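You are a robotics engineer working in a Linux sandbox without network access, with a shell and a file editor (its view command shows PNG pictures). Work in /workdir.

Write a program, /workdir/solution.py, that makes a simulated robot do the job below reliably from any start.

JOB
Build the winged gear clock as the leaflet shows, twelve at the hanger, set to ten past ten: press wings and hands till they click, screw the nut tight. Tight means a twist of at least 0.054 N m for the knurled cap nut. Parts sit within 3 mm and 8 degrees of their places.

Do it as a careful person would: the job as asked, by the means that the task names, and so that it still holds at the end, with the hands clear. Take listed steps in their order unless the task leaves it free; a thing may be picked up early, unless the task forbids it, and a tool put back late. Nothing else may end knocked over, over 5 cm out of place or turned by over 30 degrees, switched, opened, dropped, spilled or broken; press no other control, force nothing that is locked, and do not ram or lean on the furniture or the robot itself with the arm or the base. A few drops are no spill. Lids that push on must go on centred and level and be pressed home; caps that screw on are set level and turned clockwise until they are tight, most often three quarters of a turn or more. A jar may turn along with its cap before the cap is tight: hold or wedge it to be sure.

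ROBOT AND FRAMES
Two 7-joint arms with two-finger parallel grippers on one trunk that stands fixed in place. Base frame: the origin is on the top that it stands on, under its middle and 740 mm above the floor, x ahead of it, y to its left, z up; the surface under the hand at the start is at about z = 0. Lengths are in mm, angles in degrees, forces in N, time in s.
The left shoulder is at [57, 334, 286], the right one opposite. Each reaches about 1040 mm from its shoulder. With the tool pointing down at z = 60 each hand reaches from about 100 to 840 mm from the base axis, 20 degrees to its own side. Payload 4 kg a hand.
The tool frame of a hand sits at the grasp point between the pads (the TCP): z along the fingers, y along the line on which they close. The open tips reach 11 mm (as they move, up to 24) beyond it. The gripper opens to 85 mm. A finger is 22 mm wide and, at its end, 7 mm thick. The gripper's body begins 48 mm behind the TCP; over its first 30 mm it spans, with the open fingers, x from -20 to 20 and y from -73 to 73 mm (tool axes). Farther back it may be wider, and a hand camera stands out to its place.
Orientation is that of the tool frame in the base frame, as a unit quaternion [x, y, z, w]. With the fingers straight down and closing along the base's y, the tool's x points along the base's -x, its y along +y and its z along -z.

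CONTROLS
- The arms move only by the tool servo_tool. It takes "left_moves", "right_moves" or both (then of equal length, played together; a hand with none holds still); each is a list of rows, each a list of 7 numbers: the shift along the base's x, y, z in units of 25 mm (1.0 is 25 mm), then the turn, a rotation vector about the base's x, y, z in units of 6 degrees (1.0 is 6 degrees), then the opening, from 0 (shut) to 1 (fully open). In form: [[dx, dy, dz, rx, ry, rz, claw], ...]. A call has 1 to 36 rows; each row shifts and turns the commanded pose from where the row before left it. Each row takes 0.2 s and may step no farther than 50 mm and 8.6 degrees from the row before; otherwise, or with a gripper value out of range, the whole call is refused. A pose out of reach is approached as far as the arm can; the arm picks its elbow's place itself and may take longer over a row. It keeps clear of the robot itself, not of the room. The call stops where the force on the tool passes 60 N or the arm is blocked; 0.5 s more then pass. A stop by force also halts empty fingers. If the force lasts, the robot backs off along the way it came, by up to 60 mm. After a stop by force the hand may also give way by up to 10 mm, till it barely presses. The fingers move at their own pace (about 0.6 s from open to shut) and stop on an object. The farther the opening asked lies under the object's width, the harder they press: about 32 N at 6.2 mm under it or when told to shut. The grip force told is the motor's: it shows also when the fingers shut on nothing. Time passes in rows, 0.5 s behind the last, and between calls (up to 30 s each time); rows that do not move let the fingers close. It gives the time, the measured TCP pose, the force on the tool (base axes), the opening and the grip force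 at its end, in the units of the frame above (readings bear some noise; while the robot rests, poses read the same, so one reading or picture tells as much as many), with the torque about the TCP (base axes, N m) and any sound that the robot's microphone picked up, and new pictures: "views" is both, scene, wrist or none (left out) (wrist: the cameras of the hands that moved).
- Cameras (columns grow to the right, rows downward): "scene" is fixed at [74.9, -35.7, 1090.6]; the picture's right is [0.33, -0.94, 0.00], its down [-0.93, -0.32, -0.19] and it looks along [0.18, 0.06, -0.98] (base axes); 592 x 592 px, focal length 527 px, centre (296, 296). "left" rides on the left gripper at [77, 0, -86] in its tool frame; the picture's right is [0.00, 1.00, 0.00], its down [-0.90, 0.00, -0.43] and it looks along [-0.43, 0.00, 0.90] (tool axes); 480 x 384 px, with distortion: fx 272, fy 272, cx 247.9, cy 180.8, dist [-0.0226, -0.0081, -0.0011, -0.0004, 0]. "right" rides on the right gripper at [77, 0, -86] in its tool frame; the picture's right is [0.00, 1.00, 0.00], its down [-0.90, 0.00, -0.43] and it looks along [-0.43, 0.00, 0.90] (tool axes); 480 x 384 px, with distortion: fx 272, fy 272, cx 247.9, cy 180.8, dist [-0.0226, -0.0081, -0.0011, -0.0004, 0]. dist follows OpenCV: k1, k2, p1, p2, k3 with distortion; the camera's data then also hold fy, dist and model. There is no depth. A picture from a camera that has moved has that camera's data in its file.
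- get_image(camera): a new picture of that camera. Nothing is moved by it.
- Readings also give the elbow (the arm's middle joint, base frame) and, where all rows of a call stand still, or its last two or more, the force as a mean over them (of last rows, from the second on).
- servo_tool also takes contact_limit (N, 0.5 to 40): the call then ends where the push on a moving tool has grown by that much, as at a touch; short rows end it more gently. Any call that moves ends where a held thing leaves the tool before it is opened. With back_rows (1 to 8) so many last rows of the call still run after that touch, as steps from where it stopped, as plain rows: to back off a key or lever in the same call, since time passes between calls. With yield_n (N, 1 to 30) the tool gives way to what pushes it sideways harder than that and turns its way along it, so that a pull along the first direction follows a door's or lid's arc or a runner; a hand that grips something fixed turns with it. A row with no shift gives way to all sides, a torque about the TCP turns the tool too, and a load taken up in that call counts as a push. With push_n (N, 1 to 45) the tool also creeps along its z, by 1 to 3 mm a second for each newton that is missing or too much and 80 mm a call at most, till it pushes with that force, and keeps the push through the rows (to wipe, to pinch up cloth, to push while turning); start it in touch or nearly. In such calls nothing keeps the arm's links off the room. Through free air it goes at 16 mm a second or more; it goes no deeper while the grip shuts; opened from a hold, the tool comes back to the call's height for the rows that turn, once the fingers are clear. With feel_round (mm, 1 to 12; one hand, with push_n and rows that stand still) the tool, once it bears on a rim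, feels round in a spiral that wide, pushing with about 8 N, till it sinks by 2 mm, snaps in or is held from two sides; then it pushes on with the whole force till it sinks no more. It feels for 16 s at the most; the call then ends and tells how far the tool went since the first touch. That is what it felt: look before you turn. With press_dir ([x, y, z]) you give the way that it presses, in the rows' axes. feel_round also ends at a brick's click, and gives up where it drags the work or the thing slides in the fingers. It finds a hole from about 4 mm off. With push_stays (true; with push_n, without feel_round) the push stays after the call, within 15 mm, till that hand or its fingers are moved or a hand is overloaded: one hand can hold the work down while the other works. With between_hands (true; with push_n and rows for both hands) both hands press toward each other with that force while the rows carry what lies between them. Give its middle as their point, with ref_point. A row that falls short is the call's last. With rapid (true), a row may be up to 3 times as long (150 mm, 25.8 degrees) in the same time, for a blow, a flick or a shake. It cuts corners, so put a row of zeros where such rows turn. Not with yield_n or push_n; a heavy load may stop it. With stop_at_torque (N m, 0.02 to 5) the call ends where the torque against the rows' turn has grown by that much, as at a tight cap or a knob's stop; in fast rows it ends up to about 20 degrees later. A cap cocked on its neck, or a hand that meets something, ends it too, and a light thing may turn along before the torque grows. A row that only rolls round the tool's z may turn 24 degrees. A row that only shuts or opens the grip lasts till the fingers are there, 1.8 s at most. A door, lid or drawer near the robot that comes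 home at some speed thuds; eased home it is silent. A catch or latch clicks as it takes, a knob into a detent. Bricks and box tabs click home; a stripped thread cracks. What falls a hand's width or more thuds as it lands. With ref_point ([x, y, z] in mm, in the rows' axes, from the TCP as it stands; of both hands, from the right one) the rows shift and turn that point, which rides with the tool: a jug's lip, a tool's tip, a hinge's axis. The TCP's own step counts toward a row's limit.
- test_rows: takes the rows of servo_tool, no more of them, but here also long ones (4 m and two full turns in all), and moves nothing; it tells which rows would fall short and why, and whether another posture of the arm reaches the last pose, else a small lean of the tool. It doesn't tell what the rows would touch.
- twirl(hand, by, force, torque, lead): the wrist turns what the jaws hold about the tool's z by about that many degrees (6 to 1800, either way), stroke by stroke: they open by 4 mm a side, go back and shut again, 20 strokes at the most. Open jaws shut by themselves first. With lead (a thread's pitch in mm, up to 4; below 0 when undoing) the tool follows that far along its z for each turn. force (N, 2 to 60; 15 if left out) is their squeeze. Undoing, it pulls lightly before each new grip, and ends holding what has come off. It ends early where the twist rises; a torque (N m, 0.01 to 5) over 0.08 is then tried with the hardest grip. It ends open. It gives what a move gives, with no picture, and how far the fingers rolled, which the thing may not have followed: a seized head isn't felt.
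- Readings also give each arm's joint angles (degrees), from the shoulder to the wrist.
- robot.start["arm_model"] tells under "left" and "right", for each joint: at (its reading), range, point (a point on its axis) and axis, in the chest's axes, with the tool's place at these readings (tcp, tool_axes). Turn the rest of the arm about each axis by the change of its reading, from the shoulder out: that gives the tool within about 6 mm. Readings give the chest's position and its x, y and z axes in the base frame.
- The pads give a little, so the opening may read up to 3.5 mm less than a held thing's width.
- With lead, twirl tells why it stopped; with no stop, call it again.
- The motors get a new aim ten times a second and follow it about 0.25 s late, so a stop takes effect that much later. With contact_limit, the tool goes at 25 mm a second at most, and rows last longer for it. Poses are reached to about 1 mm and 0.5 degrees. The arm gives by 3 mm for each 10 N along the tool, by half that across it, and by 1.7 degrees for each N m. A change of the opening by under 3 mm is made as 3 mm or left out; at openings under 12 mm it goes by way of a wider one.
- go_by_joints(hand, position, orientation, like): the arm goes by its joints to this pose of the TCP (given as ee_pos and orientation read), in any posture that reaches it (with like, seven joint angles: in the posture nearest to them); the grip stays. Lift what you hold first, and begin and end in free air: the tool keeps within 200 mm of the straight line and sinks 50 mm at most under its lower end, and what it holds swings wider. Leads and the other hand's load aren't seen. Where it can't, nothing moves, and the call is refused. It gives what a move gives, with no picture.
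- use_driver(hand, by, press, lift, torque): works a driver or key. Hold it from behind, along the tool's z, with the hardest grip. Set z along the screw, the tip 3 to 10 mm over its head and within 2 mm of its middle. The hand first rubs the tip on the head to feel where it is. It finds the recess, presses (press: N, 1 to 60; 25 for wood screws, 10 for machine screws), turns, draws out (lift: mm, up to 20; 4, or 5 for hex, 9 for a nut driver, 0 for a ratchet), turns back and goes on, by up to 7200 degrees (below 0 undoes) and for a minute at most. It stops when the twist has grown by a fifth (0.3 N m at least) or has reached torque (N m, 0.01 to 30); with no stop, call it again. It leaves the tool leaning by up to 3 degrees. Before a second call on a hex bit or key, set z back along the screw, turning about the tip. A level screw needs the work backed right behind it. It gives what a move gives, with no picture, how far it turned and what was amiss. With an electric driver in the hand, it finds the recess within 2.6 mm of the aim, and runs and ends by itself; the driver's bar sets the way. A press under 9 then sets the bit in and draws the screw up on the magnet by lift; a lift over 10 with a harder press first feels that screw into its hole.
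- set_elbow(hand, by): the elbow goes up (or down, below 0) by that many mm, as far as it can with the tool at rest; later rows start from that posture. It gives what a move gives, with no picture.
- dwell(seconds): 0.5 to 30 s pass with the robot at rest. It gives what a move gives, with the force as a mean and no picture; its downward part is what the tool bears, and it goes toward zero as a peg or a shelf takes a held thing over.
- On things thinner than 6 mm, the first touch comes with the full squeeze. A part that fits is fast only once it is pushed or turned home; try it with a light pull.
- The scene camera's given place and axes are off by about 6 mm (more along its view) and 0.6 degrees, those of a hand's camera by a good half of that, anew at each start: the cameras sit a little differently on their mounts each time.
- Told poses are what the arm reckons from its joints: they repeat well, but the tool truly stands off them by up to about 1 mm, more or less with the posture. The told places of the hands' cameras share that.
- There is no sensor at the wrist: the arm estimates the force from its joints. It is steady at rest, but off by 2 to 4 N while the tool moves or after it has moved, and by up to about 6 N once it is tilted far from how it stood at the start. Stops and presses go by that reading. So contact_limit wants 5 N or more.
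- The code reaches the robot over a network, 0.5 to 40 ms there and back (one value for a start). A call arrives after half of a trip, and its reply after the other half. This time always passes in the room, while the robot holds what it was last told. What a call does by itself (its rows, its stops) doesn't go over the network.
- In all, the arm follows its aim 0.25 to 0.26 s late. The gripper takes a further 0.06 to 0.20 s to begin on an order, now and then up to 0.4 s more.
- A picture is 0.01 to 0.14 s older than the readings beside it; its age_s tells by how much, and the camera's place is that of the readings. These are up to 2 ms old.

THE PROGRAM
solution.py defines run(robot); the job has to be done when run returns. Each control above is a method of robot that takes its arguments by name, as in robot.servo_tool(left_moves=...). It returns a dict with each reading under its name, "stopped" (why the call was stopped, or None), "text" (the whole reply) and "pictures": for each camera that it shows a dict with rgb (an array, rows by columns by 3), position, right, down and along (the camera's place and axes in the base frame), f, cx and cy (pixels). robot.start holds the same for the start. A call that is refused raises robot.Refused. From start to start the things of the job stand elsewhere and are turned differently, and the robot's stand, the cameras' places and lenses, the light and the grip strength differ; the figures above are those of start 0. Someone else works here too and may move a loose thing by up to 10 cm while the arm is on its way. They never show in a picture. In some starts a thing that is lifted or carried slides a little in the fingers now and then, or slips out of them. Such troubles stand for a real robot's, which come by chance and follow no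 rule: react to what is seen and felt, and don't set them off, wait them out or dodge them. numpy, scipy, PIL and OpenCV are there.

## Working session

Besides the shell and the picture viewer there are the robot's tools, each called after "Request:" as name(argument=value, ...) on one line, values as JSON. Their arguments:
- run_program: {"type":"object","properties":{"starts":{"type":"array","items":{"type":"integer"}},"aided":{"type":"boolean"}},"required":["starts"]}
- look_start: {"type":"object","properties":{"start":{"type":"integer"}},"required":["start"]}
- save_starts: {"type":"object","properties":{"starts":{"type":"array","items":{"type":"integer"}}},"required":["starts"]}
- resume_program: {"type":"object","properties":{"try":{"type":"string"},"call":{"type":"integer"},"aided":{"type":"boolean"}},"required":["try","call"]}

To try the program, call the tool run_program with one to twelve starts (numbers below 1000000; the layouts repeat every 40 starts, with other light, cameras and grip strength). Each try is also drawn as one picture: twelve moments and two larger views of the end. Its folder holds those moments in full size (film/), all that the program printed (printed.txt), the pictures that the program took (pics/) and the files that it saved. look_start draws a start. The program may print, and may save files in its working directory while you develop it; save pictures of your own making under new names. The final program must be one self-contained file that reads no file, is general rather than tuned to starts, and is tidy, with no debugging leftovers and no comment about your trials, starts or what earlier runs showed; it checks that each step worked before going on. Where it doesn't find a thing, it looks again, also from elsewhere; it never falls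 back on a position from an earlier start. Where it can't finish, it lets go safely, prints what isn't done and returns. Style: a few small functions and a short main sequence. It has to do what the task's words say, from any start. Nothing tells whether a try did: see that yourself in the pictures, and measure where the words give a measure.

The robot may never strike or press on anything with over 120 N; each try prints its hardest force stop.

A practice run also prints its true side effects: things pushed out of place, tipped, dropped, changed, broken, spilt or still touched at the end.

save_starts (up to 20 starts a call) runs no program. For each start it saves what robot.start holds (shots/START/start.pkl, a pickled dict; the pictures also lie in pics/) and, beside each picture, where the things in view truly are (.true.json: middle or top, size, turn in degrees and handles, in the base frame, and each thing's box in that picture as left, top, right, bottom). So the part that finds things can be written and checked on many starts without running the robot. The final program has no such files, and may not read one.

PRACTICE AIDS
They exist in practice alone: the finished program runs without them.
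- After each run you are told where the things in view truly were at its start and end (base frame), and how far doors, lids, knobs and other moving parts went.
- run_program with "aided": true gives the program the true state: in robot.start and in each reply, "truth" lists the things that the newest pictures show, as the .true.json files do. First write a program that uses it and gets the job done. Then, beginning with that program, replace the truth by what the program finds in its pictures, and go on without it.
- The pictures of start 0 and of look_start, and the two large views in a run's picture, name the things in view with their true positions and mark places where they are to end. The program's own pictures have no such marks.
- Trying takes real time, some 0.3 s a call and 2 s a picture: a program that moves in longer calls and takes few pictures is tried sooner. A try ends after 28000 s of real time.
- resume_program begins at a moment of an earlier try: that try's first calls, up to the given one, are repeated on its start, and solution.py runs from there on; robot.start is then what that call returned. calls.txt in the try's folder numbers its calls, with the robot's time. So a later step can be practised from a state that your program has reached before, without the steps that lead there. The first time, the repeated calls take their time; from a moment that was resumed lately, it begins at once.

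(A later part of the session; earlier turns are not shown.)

Request:
run_program(starts=[0,2,5,17], aided=true)

```text
start 0: the program ran to its end; ended at 215 s after 120 calls; force stops 0; side effects: none; picture: runs/008_start0/film.png
truly, at the start (base frame, mm): clock plaque middle [245.0, 97.0, 32.0], turned 28.0 degrees; numeral ring middle [218.0, 439.0, 13.0], turned -86.0 degrees; large brass gear middle [332.0, -297.0, 14.0], turned 14.0 degrees; copper gear middle [230.0, -189.0, 14.0], turned 2.0 degrees; steel gear middle [362.0, -214.0, 14.0], turned -90.0 degrees; verdigris gear middle [240.0, -293.0, 14.0], turned -90.0 degrees; small black gear middle [219.0, -244.0, 14.0], turned -147.0 degrees; hour hand middle [286.0, -118.0, 8.0], turned 40.0 degrees; minute hand middle [497.0, -181.0, 5.0], turned -99.0 degrees; left wing middle [394.0, 494.0, 12.0], turned -87.0 degrees; right wing middle [422.0, 335.0, 14.0], turned 23.0 degrees; knurled cap nut middle [400.0, -301.0, 15.0], turned -171.0 degrees; clock leaflet middle [614.0, 109.0, 133.0], turned -88.0 degrees; ring board middle [294.0, 370.0, 4.0], turned -83.0 degrees; ledger paper pad middle [630.0, 560.0, 6.0], turned -93.0 degrees; gear board middle [340.0, -235.0, 4.0], turned -90.0 degrees
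truly, at the end (base frame, mm): clock plaque middle [245.0, 97.0, 32.0], turned 28.0 degrees; numeral ring middle [218.0, 439.0, 13.0], turned -86.0 degrees; large brass gear middle [332.0, -297.0, 14.0], turned 14.0 degrees; copper gear middle [230.0, -189.0, 14.0], turned 2.0 degrees; steel gear middle [362.0, -214.0, 14.0], turned -90.0 degrees; verdigris gear middle [240.0, -293.0, 14.0], turned -90.0 degrees; small black gear middle [219.0, -244.0, 14.0], turned -147.0 degrees; hour hand middle [286.0, -118.0, 8.0], turned 40.0 degrees; minute hand middle [497.0, -181.0, 5.0], turned -99.0 degrees; left wing middle [394.0, 494.0, 12.0], turned -87.0 degrees; right wing middle [422.0, 335.0, 14.0], turned 23.0 degrees; knurled cap nut middle [400.0, -301.0, 15.0], turned -171.0 degrees; gear board middle [340.0, -235.0, 4.0], turned -90.0 degrees; floral paper pad middle [630.0, -325.0, 6.0], turned -88.0 degrees; clock leaflet middle [614.0, 109.0, 133.0], turned -88.0 degrees; ring board middle [294.0, 370.0, 4.0], turned -83.0 degrees
large brass gear right [331, -296, 86] err [-1.1 -1.2  0. ] q [7, 20, 0, 136, 0, 24, -67] dq [0, 0, 1, 0, -1, 0, 2]

start 2: the program ran to its end; ended at 189 s after 114 calls; force stops 0; side effects: none; picture: runs/008_start2/film.png
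truly, at the start (base frame, mm): clock plaque middle [230.0, -142.0, 32.0], turned 78.0 degrees; numeral ring middle [152.0, 124.0, 13.0], turned 68.0 degrees; large brass gear middle [279.0, -537.0, 14.0], turned 48.0 degrees; copper gear middle [201.0, -407.0, 14.0], turned -94.0 degrees; steel gear middle [316.0, -452.0, 14.0], turned 180.0 degrees; small black gear middle [196.0, -465.0, 14.0], turned -94.0 degrees; hour hand middle [255.0, -377.0, 12.0], turned -100.0 degrees; minute hand middle [358.0, -374.0, 12.0], turned 14.0 degrees; left wing middle [374.0, 233.0, 12.0], turned -69.0 degrees; right wing middle [384.0, 60.0, 14.0], turned -94.0 degrees; knurled cap nut middle [417.0, -580.0, 15.0], turned 173.0 degrees; clock leaflet middle [570.0, -202.0, 133.0], turned -88.0 degrees; floral paper pad middle [580.0, -575.0, 6.0], turned -88.0 degrees; gear board middle [296.0, -472.0, 4.0], turned -94.0 degrees; ring board middle [299.0, 119.0, 4.0], turned -94.0 degrees
truly, at the end (base frame, mm): clock plaque middle [230.0, -142.0, 32.0], turned 78.0 degrees; numeral ring middle [152.0, 124.0, 13.0], turned 68.0 degrees; large brass gear middle [279.0, -537.0, 14.0], turned 48.0 degrees; copper gear middle [201.0, -407.0, 14.0], turned -94.0 degrees; steel gear middle [316.0, -452.0, 14.0], turned 180.0 degrees; small black gear middle [196.0, -465.0, 14.0], turned -94.0 degrees; hour hand middle [255.0, -377.0, 12.0], turned -100.0 degrees; minute hand middle [358.0, -374.0, 12.0], turned 14.0 degrees; left wing middle [374.0, 233.0, 12.0], turned -69.0 degrees; right wing middle [384.0, 60.0, 14.0], turned -94.0 degrees; gear board middle [296.0, -472.0, 4.0], turned -94.0 degrees; clock leaflet middle [570.0, -202.0, 133.0], turned -88.0 degrees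; floral paper pad middle [580.0, -575.0, 6.0], turned -88.0 degrees

start 5: the program ran to its end; ended at 190 s after 113 calls; force stops 0; side effects: none; picture: runs/008_start5/film.png
truly, at the start (base frame, mm): clock plaque middle [293.0, -238.0, 32.0], turned 56.0 degrees; numeral ring middle [186.0, 52.0, 13.0], turned 29.0 degrees; large brass gear middle [274.0, -574.0, 14.0], turned 86.0 degrees; copper gear middle [209.0, -460.0, 14.0], turned -95.0 degrees; steel gear middle [352.0, -530.0, 14.0], turned -25.0 degrees; verdigris gear middle [198.0, -576.0, 14.0], turned -95.0 degrees; small black gear middle [203.0, -518.0, 14.0], turned -95.0 degrees; hour hand middle [264.0, -487.0, 12.0], turned 175.0 degrees; minute hand middle [430.0, -457.0, 12.0], turned -141.0 degrees; left wing middle [378.0, 178.0, 14.0], turned 0.0 degrees; right wing middle [407.0, 42.0, 15.0], turned 93.0 degrees; knurled cap nut middle [354.0, -644.0, 9.0], turned -7.0 degrees; ring board middle [270.0, 90.0, 4.0], turned -91.0 degrees; gear board middle [303.0, -527.0, 4.0], turned -95.0 degrees; clock leaflet middle [601.0, -209.0, 133.0], turned -95.0 degrees; floral paper pad middle [630.0, -625.0, 6.0], turned -88.0 degrees
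truly, at the end (base frame, mm): clock plaque middle [293.0, -238.0, 32.0], turned 56.0 degrees; numeral ring middle [186.0, 52.0, 13.0], turned 29.0 degrees; large brass gear middle [274.0, -574.0, 14.0], turned 86.0 degrees; copper gear middle [209.0, -460.0, 14.0], turned -95.0 degrees; steel gear middle [352.0, -530.0, 14.0], turned -25.0 degrees; verdigris gear middle [198.0, -576.0, 14.0], turned -95.0 degrees; small black gear middle [203.0, -518.0, 14.0], turned -95.0 degrees; hour hand middle [264.0, -487.0, 12.0], turned 175.0 degrees; minute hand middle [430.0, -457.0, 12.0], turned -141.0 degrees; left wing middle [378.0, 178.0, 14.0], turned 0.0 degrees; right wing middle [407.0, 42.0, 15.0], turned 93.0 degrees; knurled cap nut middle [354.0, -644.0, 9.0], turned -7.0 degrees; gear board middle [303.0, -527.0, 4.0], turned -95.0 degrees; floral paper pad middle [630.0, -625.0, 6.0], turned -88.0 degrees; clock leaflet middle [601.0, -209.0, 133.0], turned -95.0 degrees
knurled cap nut right [354, -642, 81] err [0.3 1.3 0.7] q [-47, 34, 0, 108, 0, 39, -28] dq [1, 0, 1, 0, -2, 0, 1]

start 17: the program ran to its end; ended at 190 s after 113 calls; force stops 0; side effects: none; picture: runs/008_start17/film.png
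truly, at the start (base frame, mm): clock plaque middle [302.0, -238.0, 32.0], turned -77.0 degrees; numeral ring middle [207.0, 25.0, 13.0], turned 55.0 degrees; large brass gear middle [346.0, -616.0, 14.0], turned -34.0 degrees; copper gear middle [209.0, -478.0, 14.0], turned 0.0 degrees; steel gear middle [349.0, -547.0, 14.0], turned -8.0 degrees; verdigris gear middle [203.0, -648.0, 12.0], turned -58.0 degrees; small black gear middle [200.0, -543.0, 14.0], turned -84.0 degrees; hour hand middle [254.0, -501.0, 12.0], turned -174.0 degrees; minute hand middle [345.0, -430.0, 14.0], turned 129.0 degrees; left wing middle [386.0, 172.0, 12.0], turned -76.0 degrees; right wing middle [408.0, -15.0, 14.0], turned -41.0 degrees; knurled cap nut middle [411.0, -562.0, 15.0], turned 51.0 degrees; clock leaflet middle [592.0, -134.0, 133.0], turned -83.0 degrees; gear board middle [300.0, -533.0, 4.0], turned -84.0 degrees; ring board middle [280.0, 53.0, 4.0], turned -88.0 degrees; floral paper pad middle [630.0, -625.0, 6.0], turned -88.0 degrees
truly, at the end (base frame, mm): clock plaque middle [302.0, -238.0, 32.0], turned -77.0 degrees; numeral ring middle [207.0, 25.0, 13.0], turned 55.0 degrees; large brass gear middle [346.0, -616.0, 14.0], turned -34.0 degrees; copper gear middle [209.0, -478.0, 14.0], turned 0.0 degrees; steel gear middle [349.0, -547.0, 14.0], turned -8.0 degrees; verdigris gear middle [203.0, -648.0, 12.0], turned -58.0 degrees; small black gear middle [200.0, -543.0, 14.0], turned -84.0 degrees; hour hand middle [254.0, -501.0, 12.0], turned -174.0 degrees; minute hand middle [345.0, -430.0, 14.0], turned 129.0 degrees; left wing middle [386.0, 172.0, 12.0], turned -76.0 degrees; right wing middle [408.0, -15.0, 14.0], turned -41.0 degrees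; knurled cap nut middle [411.0, -562.0, 15.0], turned 51.0 degrees; gear board middle [300.0, -533.0, 4.0], turned -84.0 degrees; floral paper pad middle [630.0, -625.0, 6.0], turned -88.0 degrees; clock leaflet middle [592.0, -134.0, 133.0], turned -83.0 degrees
truly, parts that move: door lever turns from 0 (shut) to 40 (open) degrees: -0 at the start, -0 to -0 on the way, -0 at the end
```

```bash
cd /workdir; head -30 runs/008_start0/calls.txt | tr '\n' ';'
```

```text
1 1.6 s servo_tool;2 2.8 s servo_tool;3 10.5 s go_by_joints;4 19.0 s go_by_joints;5 21.5 s go_by_joints;6 21.5 s get_image;7 22.9 s go_by_joints;8 23.0 s get_image;9 24.9 s go_by_joints;10 26.7 s go_by_joints;11 26.7 s get_image;12 28.0 s go_by_joints;13 28.0 s get_image;14 30.0 s go_by_joints;15 32.2 s go_by_joints;16 35.0 s go_by_joints;17 35.1 s get_image;18 36.3 s go_by_joints;19 36.3 s get_image;20 38.3 s go_by_joints;21 40.4 s go_by_joints;22 40.5 s get_image;23 41.8 s go_by_joints;24 41.9 s get_image;25 46.2 s go_by_joints;26 50.5 s go_by_joints;27 50.6 s get_image;28 55.7 s go_by_joints;29 55.7 s get_image;30 61.4 s go_by_joints;
```

```bash
cd /workdir; ls . src runs; ls -la runs/008_start0/log.pkl
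```

```text
.:
ba.py
ba4.pkl
ba4L.pkl
baL.py
body.py
kin0.py
lib0.py
pics
runs
shots
solution.py
src
start0
tab.py
tools.py
v

runs:
002_start1
004_start0
005_start4
006_start4
007_start7
008_start0
008_start17
008_start2
008_start5

src:
a_base.py
d_arm.py
-rw-r--r-- 1 agent agent 21123053 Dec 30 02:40 runs/008_start0/log.pkl
```

Request:
run_program(starts=[13,18,22,26,37,38], aided=true)

```text
start 13: the program ran to its end; ended at 212 s after 117 calls; force stops 0; side effects: none; picture: runs/009_start13/film.png
truly, at the start (base frame, mm): clock plaque middle [255.0, 82.0, 32.0], turned -55.0 degrees; numeral ring middle [229.0, 401.0, 13.0], turned -18.0 degrees; large brass gear middle [328.0, -327.0, 13.0], turned -81.0 degrees; copper gear middle [226.0, -157.0, 14.0], turned -94.0 degrees; steel gear middle [359.0, -200.0, 14.0], turned 0.0 degrees; verdigris gear middle [218.0, -314.0, 14.0], turned -157.0 degrees; small black gear middle [248.0, -243.0, 14.0], turned -3.0 degrees; hour hand middle [315.0, -148.0, 12.0], turned -20.0 degrees; minute hand middle [381.0, -127.0, 12.0], turned 5.0 degrees; left wing middle [450.0, 466.0, 14.0], turned -118.0 degrees; right wing middle [406.0, 337.0, 14.0], turned 33.0 degrees; knurled cap nut middle [445.0, -313.0, 15.0], turned 93.0 degrees; ring board middle [323.0, 417.0, 4.0], turned -97.0 degrees; clock leaflet middle [618.0, 42.0, 133.0], turned -88.0 degrees; gear board middle [321.0, -223.0, 4.0], turned -94.0 degrees; ledger paper pad middle [630.0, 560.0, 6.0], turned -93.0 degrees
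truly, at the end (base frame, mm): clock plaque middle [318.0, 140.0, 32.0], turned -52.0 degrees; numeral ring middle [229.0, 401.0, 13.0], turned -18.0 degrees; large brass gear middle [328.0, -327.0, 13.0], turned -81.0 degrees; copper gear middle [226.0, -157.0, 14.0], turned -94.0 degrees; steel gear middle [359.0, -200.0, 14.0], turned 0.0 degrees; verdigris gear middle [218.0, -314.0, 14.0], turned -157.0 degrees; small black gear middle [248.0, -243.0, 14.0], turned -3.0 degrees; hour hand middle [315.0, -148.0, 12.0], turned -20.0 degrees; minute hand middle [381.0, -127.0, 12.0], turned 5.0 degrees; left wing middle [450.0, 466.0, 14.0], turned -118.0 degrees; right wing middle [406.0, 337.0, 14.0], turned 33.0 degrees; knurled cap nut middle [445.0, -313.0, 15.0], turned 93.0 degrees; gear board middle [321.0, -223.0, 4.0], turned -94.0 degrees; clock leaflet middle [618.0, 42.0, 133.0], turned -88.0 degrees; floral paper pad middle [630.0, -325.0, 6.0], turned -88.0 degrees; ring board middle [323.0, 417.0, 4.0], turned -97.0 degrees
numeral ring left [237, 431, 153] err [-0.2 -0.1  0.2] q [-30, 1, 0, 140, 0, 39, -45] dq [31, -1, 32, 1, 0, 0, 1]
verdigris gear left [219, -313, 86] err [ 1.  -0.4  1.4] q [76, 60, 0, 49, 0, 71, 59] dq [0, 0, -1, 0, 1, 0, 0]

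start 18: the program ran to its end; ended at 209 s after 118 calls; force stops 0; side effects: none; picture: runs/009_start18/film.png
truly, at the start (base frame, mm): clock plaque middle [299.0, 61.0, 32.0], turned 1.0 degrees; numeral ring middle [212.0, 299.0, 13.0], turned 13.0 degrees; large brass gear middle [305.0, -323.0, 14.0], turned -139.0 degrees; copper gear middle [261.0, -129.0, 13.0], turned -82.0 degrees; steel gear middle [344.0, -226.0, 14.0], turned -92.0 degrees; verdigris gear middle [200.0, -295.0, 14.0], turned -4.0 degrees; small black gear middle [224.0, -230.0, 14.0], turned -92.0 degrees; hour hand middle [283.0, -196.0, 12.0], turned 178.0 degrees; minute hand middle [460.0, -133.0, 12.0], turned -56.0 degrees; left wing middle [432.0, 422.0, 14.0], turned -93.0 degrees; right wing middle [387.0, 278.0, 14.0], turned 90.0 degrees; knurled cap nut middle [401.0, -347.0, 9.0], turned 176.0 degrees; clock leaflet middle [617.0, 40.0, 133.0], turned -92.0 degrees; gear board middle [324.0, -234.0, 4.0], turned -92.0 degrees; ring board middle [307.0, 322.0, 4.0], turned -80.0 degrees; floral paper pad middle [630.0, -325.0, 6.0], turned -88.0 degrees
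truly, at the end (base frame, mm): clock plaque middle [299.0, 61.0, 32.0], turned 1.0 degrees; numeral ring middle [212.0, 299.0, 13.0], turned 13.0 degrees; large brass gear middle [305.0, -323.0, 14.0], turned -139.0 degrees; copper gear middle [261.0, -129.0, 13.0], turned -82.0 degrees; steel gear middle [344.0, -226.0, 14.0], turned -92.0 degrees; verdigris gear middle [200.0, -295.0, 14.0], turned -4.0 degrees; small black gear middle [224.0, -230.0, 14.0], turned -92.0 degrees; hour hand middle [283.0, -196.0, 12.0], turned 178.0 degrees; minute hand middle [460.0, -133.0, 12.0], turned -56.0 degrees; left wing middle [432.0, 422.0, 14.0], turned -93.0 degrees; right wing middle [387.0, 278.0, 14.0], turned 90.0 degrees; knurled cap nut middle [401.0, -347.0, 9.0], turned 176.0 degrees; gear board middle [324.0, -234.0, 4.0], turned -92.0 degrees; clock leaflet middle [617.0, 40.0, 133.0], turned -92.0 degrees; floral paper pad middle [630.0, -325.0, 6.0], turned -88.0 degrees; ring board middle [307.0, 322.0, 4.0], turned -80.0 degrees
small black gear left [224, -228, 86] err [0.5 0.5 1.3] q [74, 49, 0, 74, 0, 58, 31] dq [-1, 0, -2, 0, 2, 0, -1]

start 22: the program ran to its end; ended at 197 s after 114 calls; force stops 0; side effects: none; picture: runs/009_start22/film.png
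truly, at the start (base frame, mm): clock plaque middle [325.0, -273.0, 32.0], turned -173.0 degrees; numeral ring middle [191.0, 72.0, 13.0], turned -55.0 degrees; large brass gear middle [344.0, -598.0, 14.0], turned -96.0 degrees; copper gear middle [216.0, -461.0, 14.0], turned -72.0 degrees; steel gear middle [359.0, -528.0, 14.0], turned 5.0 degrees; verdigris gear middle [249.0, -578.0, 14.0], turned 101.0 degrees; small black gear middle [230.0, -532.0, 14.0], turned -96.0 degrees; hour hand middle [322.0, -430.0, 7.0], turned -6.0 degrees; minute hand middle [481.0, -505.0, 12.0], turned -44.0 degrees; left wing middle [457.0, 133.0, 11.0], turned 7.0 degrees; right wing middle [390.0, 36.0, 14.0], turned 162.0 degrees; knurled cap nut middle [454.0, -571.0, 15.0], turned 112.0 degrees; clock leaflet middle [611.0, -216.0, 133.0], turned -86.0 degrees; gear board middle [330.0, -542.0, 4.0], turned -96.0 degrees; floral paper pad middle [630.0, -625.0, 6.0], turned -88.0 degrees; ring board middle [301.0, 65.0, 4.0], turned -82.0 degrees
truly, at the end (base frame, mm): clock plaque middle [325.0, -273.0, 32.0], turned -173.0 degrees; numeral ring middle [191.0, 72.0, 13.0], turned -55.0 degrees; large brass gear middle [344.0, -598.0, 14.0], turned -96.0 degrees; copper gear middle [216.0, -461.0, 14.0], turned -72.0 degrees; steel gear middle [359.0, -528.0, 14.0], turned 5.0 degrees; verdigris gear middle [249.0, -578.0, 14.0], turned 101.0 degrees; small black gear middle [230.0, -532.0, 14.0], turned -96.0 degrees; hour hand middle [322.0, -430.0, 7.0], turned -6.0 degrees; minute hand middle [481.0, -505.0, 12.0], turned -44.0 degrees; left wing middle [457.0, 133.0, 11.0], turned 7.0 degrees; right wing middle [390.0, 36.0, 14.0], turned 162.0 degrees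; knurled cap nut middle [454.0, -571.0, 15.0], turned 112.0 degrees; gear board middle [330.0, -542.0, 4.0], turned -96.0 degrees; floral paper pad middle [630.0, -625.0, 6.0], turned -88.0 degrees; clock leaflet middle [611.0, -216.0, 133.0], turned -86.0 degrees

start 26: the program ran to its end; ended at 188 s after 113 calls; force stops 0; side effects: none; picture: runs/009_start26/film.png
truly, at the start (base frame, mm): clock plaque middle [354.0, -226.0, 32.0], turned 17.0 degrees; numeral ring middle [208.0, 80.0, 13.0], turned -48.0 degrees; large brass gear middle [325.0, -596.0, 14.0], turned -89.0 degrees; copper gear middle [195.0, -454.0, 14.0], turned -56.0 degrees; steel gear middle [324.0, -533.0, 14.0], turned -89.0 degrees; verdigris gear middle [201.0, -637.0, 14.0], turned -115.0 degrees; small black gear middle [189.0, -509.0, 14.0], turned -111.0 degrees; hour hand middle [262.0, -505.0, 12.0], turned -179.0 degrees; minute hand middle [341.0, -469.0, 12.0], turned 83.0 degrees; left wing middle [481.0, 107.0, 13.0], turned 158.0 degrees; right wing middle [425.0, 5.0, 14.0], turned -90.0 degrees; knurled cap nut middle [426.0, -568.0, 15.0], turned 47.0 degrees; ring board middle [336.0, 59.0, 4.0], turned -90.0 degrees; gear board middle [304.0, -541.0, 4.0], turned -89.0 degrees; floral paper pad middle [630.0, -625.0, 6.0], turned -88.0 degrees; clock leaflet middle [623.0, -255.0, 133.0], turned -91.0 degrees
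truly, at the end (base frame, mm): clock plaque middle [354.0, -226.0, 32.0], turned 17.0 degrees; numeral ring middle [208.0, 80.0, 13.0], turned -48.0 degrees; large brass gear middle [325.0, -596.0, 14.0], turned -89.0 degrees; copper gear middle [195.0, -454.0, 14.0], turned -56.0 degrees; steel gear middle [324.0, -533.0, 14.0], turned -89.0 degrees; verdigris gear middle [201.0, -637.0, 14.0], turned -115.0 degrees; small black gear middle [189.0, -509.0, 14.0], turned -111.0 degrees; hour hand middle [262.0, -505.0, 12.0], turned -179.0 degrees; minute hand middle [341.0, -469.0, 12.0], turned 83.0 degrees; left wing middle [481.0, 107.0, 13.0], turned 158.0 degrees; right wing middle [425.0, 5.0, 14.0], turned -90.0 degrees; knurled cap nut middle [426.0, -568.0, 15.0], turned 47.0 degrees; gear board middle [304.0, -541.0, 4.0], turned -89.0 degrees; floral paper pad middle [630.0, -625.0, 6.0], turned -88.0 degrees; clock leaflet middle [623.0, -255.0, 133.0], turned -91.0 degrees

start 37: the program ran to its end; ended at 206 s after 117 calls; force stops 0; side effects: none; picture: runs/009_start37/film.png
truly, at the start (base frame, mm): clock plaque middle [274.0, 66.0, 32.0], turned 155.0 degrees; numeral ring middle [221.0, 406.0, 13.0], turned -16.0 degrees; large brass gear middle [343.0, -346.0, 11.0], turned -66.0 degrees; copper gear middle [248.0, -160.0, 14.0], turned -165.0 degrees; steel gear middle [365.0, -204.0, 14.0], turned 146.0 degrees; verdigris gear middle [260.0, -281.0, 14.0], turned -145.0 degrees; small black gear middle [240.0, -235.0, 14.0], turned -90.0 degrees; hour hand middle [342.0, -126.0, 7.0], turned -4.0 degrees; minute hand middle [422.0, -158.0, 12.0], turned -2.0 degrees; left wing middle [428.0, 402.0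, 14.0], turned 166.0 degrees; right wing middle [407.0, 267.0, 14.0], turned -12.0 degrees; knurled cap nut middle [491.0, -305.0, 9.0], turned 101.0 degrees; ring board middle [346.0, 346.0, 4.0], turned -101.0 degrees; clock leaflet middle [623.0, 68.0, 133.0], turned -90.0 degrees; gear board middle [340.0, -235.0, 4.0], turned -90.0 degrees; floral paper pad middle [630.0, -325.0, 6.0], turned -88.0 degrees
truly, at the end (base frame, mm): clock plaque middle [274.0, 66.0, 32.0], turned 155.0 degrees; numeral ring middle [221.0, 406.0, 13.0], turned -16.0 degrees; large brass gear middle [343.0, -346.0, 11.0], turned -66.0 degrees; copper gear middle [248.0, -160.0, 14.0], turned -165.0 degrees; steel gear middle [365.0, -204.0, 14.0], turned 146.0 degrees; verdigris gear middle [260.0, -281.0, 14.0], turned -145.0 degrees; small black gear middle [240.0, -235.0, 14.0], turned -90.0 degrees; hour hand middle [342.0, -126.0, 7.0], turned -4.0 degrees; minute hand middle [422.0, -158.0, 12.0], turned -2.0 degrees; left wing middle [428.0, 402.0, 14.0], turned 166.0 degrees; right wing middle [407.0, 267.0, 14.0], turned -12.0 degrees; knurled cap nut middle [491.0, -305.0, 9.0], turned 101.0 degrees; gear board middle [340.0, -235.0, 4.0], turned -90.0 degrees; floral paper pad middle [630.0, -325.0, 6.0], turned -88.0 degrees; clock leaflet middle [623.0, 68.0, 133.0], turned -90.0 degrees; ring board middle [346.0, 346.0, 4.0], turned -101.0 degrees

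start 38: the program ran to its end; ended at 220 s after 119 calls; force stops 0; side effects: none; picture: runs/009_start38/film.png
truly, at the start (base frame, mm): clock plaque middle [287.0, 50.0, 32.0], turned -144.0 degrees; numeral ring middle [208.0, 371.0, 13.0], turned -7.0 degrees; large brass gear middle [341.0, -325.0, 14.0], turned -178.0 degrees; copper gear middle [216.0, -155.0, 14.0], turned -18.0 degrees; steel gear middle [361.0, -223.0, 14.0], turned -89.0 degrees; verdigris gear middle [228.0, -337.0, 13.0], turned -153.0 degrees; small black gear middle [241.0, -234.0, 14.0], turned -89.0 degrees; hour hand middle [308.0, -152.0, 12.0], turned 140.0 degrees; minute hand middle [502.0, -203.0, 14.0], turned -127.0 degrees; left wing middle [389.0, 469.0, 14.0], turned 50.0 degrees; right wing middle [436.0, 377.0, 14.0], turned -82.0 degrees; knurled cap nut middle [410.0, -312.0, 15.0], turned -52.0 degrees; ring board middle [341.0, 417.0, 4.0], turned -82.0 degrees; clock leaflet middle [609.0, 86.0, 133.0], turned -90.0 degrees; gear board middle [341.0, -232.0, 4.0], turned -89.0 degrees; ledger paper pad middle [630.0, 560.0, 6.0], turned -93.0 degrees
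truly, at the end (base frame, mm): clock plaque middle [287.0, 50.0, 32.0], turned -144.0 degrees; numeral ring middle [208.0, 371.0, 13.0], turned -7.0 degrees; large brass gear middle [341.0, -325.0, 14.0], turned -178.0 degrees; copper gear middle [216.0, -155.0, 14.0], turned -18.0 degrees; steel gear middle [361.0, -223.0, 14.0], turned -89.0 degrees; verdigris gear middle [228.0, -337.0, 13.0], turned -153.0 degrees; small black gear middle [241.0, -234.0, 14.0], turned -89.0 degrees; hour hand middle [308.0, -152.0, 12.0], turned 140.0 degrees; minute hand middle [502.0, -203.0, 14.0], turned -127.0 degrees; left wing middle [389.0, 469.0, 14.0], turned 50.0 degrees; right wing middle [436.0, 377.0, 14.0], turned -82.0 degrees; knurled cap nut middle [410.0, -312.0, 15.0], turned -52.0 degrees; gear board middle [341.0, -232.0, 4.0], turned -89.0 degrees; floral paper pad middle [633.0, -316.0, 6.0], turned -87.0 degrees; clock leaflet middle [609.0, 86.0, 133.0], turned -90.0 degrees; ring board middle [341.0, 417.0, 4.0], turned -82.0 degrees
```

```bash
cd /workdir; ls; ls src runs; cat src/a_base.py src/d_arm.py
```

```text
ba.py
ba4.pkl
ba4L.pkl
baL.py
body.py
kin0.py
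lib0.py
pics
runs
shots
solution.py
src
start0
tab.py
tools.py
v
runs:
002_start1
004_start0
005_start4
006_start4
007_start7
008_start0
008_start17
008_start2
008_start5
009_start13
009_start18
009_start22
009_start26
009_start37
009_start38

src:
a_base.py
d_arm.py
"""Builds the winged gear clock with two arms and their hand cameras."""
import itertools

import cv2
import numpy as np
from scipy.optimize import least_squares
from scipy.spatial.transform import Rotation

# ---------------------------------------------------------------- frames (4 x 4 matrices; mm and degrees)

UP = np.array([0.0, 0.0, 1.0])


def frame(at=(0, 0, 0), turn=(0, 0, 0)):
    """Frames from origins and rotation vectors; either may be a stack."""
    at, turn = np.broadcast_arrays(np.asarray(at, float), np.asarray(turn, float))
    out = np.zeros(at.shape[:-1] + (4, 4))
    out[..., :3, :3] = Rotation.from_rotvec(np.radians(turn).reshape(-1, 3)).as_matrix().reshape(at.shape + (3,))
    out[..., :3, 3], out[..., 3, 3] = at, 1
    return out


def spin(angle, axis=2):
    return frame(turn=np.multiply.outer(angle, np.eye(3)[axis]))


def moved(pose, by):
    """The pose shifted along the base's axes."""
    return frame(by) @ pose


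def apply(pose, points):
    return np.asarray(points, float) @ np.swapaxes(pose[..., :3, :3], -1, -2) + pose[..., None, :3, 3]


def origin(pose):
    return pose[..., :3, 3]


def turn_of(pose):
    return Rotation.from_matrix(pose[..., :3, :3]).as_rotvec(degrees=True)


def yaw_of(pose):
    return np.degrees(np.arctan2(pose[..., 1, 0] - pose[..., 0, 1], pose[..., 0, 0] + pose[..., 1, 1]))


def tilt_of(pose):
    return np.degrees(np.arccos(np.clip(pose[..., 2, 2], -1, 1)))


def lean_of(pose):
    """The shortest turn that takes the base's z to the pose's z."""
    return turn_of(pose @ spin(-yaw_of(pose)))


def wrap(angle, period=360):
    return (angle + period / 2) % period - period / 2


def unit(v):
    return v / (length(v)[..., None] + 1e-9)


def length(v):
    return np.linalg.norm(v, axis=-1)


def polar(radius, angle):
    angle = np.radians(angle)
    return np.stack([radius * np.cos(angle), radius * np.sin(angle)], -1)


inv = np.linalg.inv
DOWN = spin(180, 1)


# ---------------------------------------------------------------- arms

UPPER_ARM, FOREARM, HAND, JAWS = 420.8, 314.4, 309.5, 85.0
CAMERA = frame((77, 0, -86), (0, -25.5, 0)) @ spin(90)


class Arm:
    """One arm, kept in the posture with the elbow up, so that it stays off the walls."""

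    def __init__(self, robot, side):
        self.robot, self.side = robot, side
        self.sign = 1 if side == "left" else -1
        self.shoulder = np.add(robot.start["chest position"], robot.start["arm_model"][side]["point"][0]) + 128.3 * UP
        self.mount = np.eye(4)
        self.opening = JAWS
        self.read(robot.start)
        self.aim = self.pose

    def read(self, reply):
        self.pose = frame(reply[self.side + "_ee_pos"],
                          Rotation.from_quat(reply[self.side + "_orientation"]).as_rotvec(degrees=True))
        self.width = reply[self.side + "_gripper_width"]
        self.force = np.array(reply[self.side + "_ft_force"])
        self.joints = np.array(reply[self.side + "_joint angles"])
        return reply

    def posture(self, pose):
        """The joint angles, near enough, that bring the tool to the pose, and the wrist's distance."""
        wrist = origin(pose) - HAND * pose[..., :3, 2] - self.shoulder
        span, bearing = length(wrist), np.degrees(np.arctan2(wrist[..., 1], wrist[..., 0]))

        def corner(a, b, c):
            return np.degrees(np.arccos(np.clip((a * a + b * b - c * c) / (2 * a * b), -1, 1)))

        lift = np.degrees(np.arccos(wrist[..., 2] / span)) - corner(UPPER_ARM, span, FOREARM)
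        elbow = 180 - corner(UPPER_ARM, FOREARM, span)
        local = spin(-bearing) @ pose
        bend = np.degrees(np.arctan2(local[..., 0, 2], local[..., 2, 2])) % 360 - lift - elbow
        roll = 180 - yaw_of(local @ DOWN) % 360
        return np.stack([-self.sign * bearing, lift, 0 * lift, elbow, 0 * lift, bend, self.sign * roll], -1), span

    def strain(self, pose):
        """How awkward the pose is for the arm; infinite where it is out of reach."""
        joints, span = self.posture(pose)
        bearing = np.radians(-self.sign * joints[..., 0])
        aside = np.degrees(np.abs(pose[..., 1, 2] * np.cos(bearing) - pose[..., 0, 2] * np.sin(bearing)))
        bend, roll = np.abs(joints[..., 5]), np.abs(joints[..., 6]) + aside * 30 / (np.abs(joints[..., 5]) + 20)
        fine = (span > 254) & (span < 722) & (bend < 110) & (roll < 155) & (np.abs(joints[..., 0]) < 115)
        return np.where(fine, (roll / 155) ** 4 + (aside / 30) ** 2 + np.exp((254 - span) / 15)
                        + np.exp((span - 722) / 25), np.inf)

    def rows(self, poses):
        """Rows that lead from the present aim through the poses."""
        rows, last = [], self.aim
        for pose in poses:
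            shift, turn = origin(pose) - origin(last), turn_of(pose @ inv(last))
            count = int(max(length(shift) / 45, length(turn) / 8.4)) + 1
            rows += [np.r_[shift / count / 25, turn / count / 6, self.opening / JAWS].tolist()] * count
            last = pose
        return rows

    def move(self, *poses, opening=None, **options):
        self.opening = self.opening if opening is None else float(np.clip(opening, 0, JAWS))
        rows = self.rows(poses or [self.aim])
        self.aim = poses[-1] if poses else self.aim
        for first in range(0, len(rows), 36):
            reply = self.read(self.robot.servo_tool(**{self.side + "_moves": rows[first:first + 36]}, **options))
            if reply["stopped"]:
                self.aim = self.pose
                break
        return reply

    def swing(self, goal):
        """Goes by the joints to the goal, in the elbow-up posture."""
        self.read(self.robot.go_by_joints(hand=self.side, position=origin(goal).tolist(),
                                          orientation=Rotation.from_matrix(goal[:3, :3]).as_quat().tolist(),
                                          like=self.posture(goal)[0].tolist()))
        self.aim = self.pose

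    def route(self, start, goal):
        """Poses on the straight way to the goal, bent round the shoulder, that unwind the wrist evenly."""
        ends = start, goal
        rolls = [self.sign * self.posture(pose)[0][6] for pose in ends]
        leans = [lean_of(pose @ DOWN) for pose in ends]
        count = int(length(origin(goal) - origin(start)) / 230) + 1
        poses = []
        for share in np.arange(1, count) / count:
            def between(a, b):
                return a + share * (b - a)

            pose = frame(between(*map(origin, ends)), between(*leans))
            wrist = origin(pose) + HAND * pose[:3, 2] - self.shoulder
            out = np.sqrt(max(0, 258 ** 2 - wrist[2] ** 2)) - length(wrist[:2])
            pose = moved(pose, unit(wrist * [1, 1, 0]) * max(0, out))
            poses.append(pose @ spin(np.degrees(np.arctan2(wrist[1], wrist[0])) + 180 - between(*rolls)) @ DOWN)
        return poses + [goal]

    def travel(self, goal, height):
        """Up to the height, across, and down to the goal."""
        start, over = (moved(pose, UP * max(0, height - pose[2, 3])) for pose in (self.aim, goal))
        if self.aim[2, 3] < height - 5:
            self.move(start)
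        for pose in self.route(start, over):
            self.swing(pose)
        if goal[2, 3] < height:
            self.move(goal)

    def outward(self, bearing, reach, height):
        """The pose with the fingers down and the wrist unwound, at a bearing from the shoulder."""
        return frame(np.r_[self.shoulder[:2] + polar(reach, bearing), height]) @ spin(bearing + 180) @ DOWN
```

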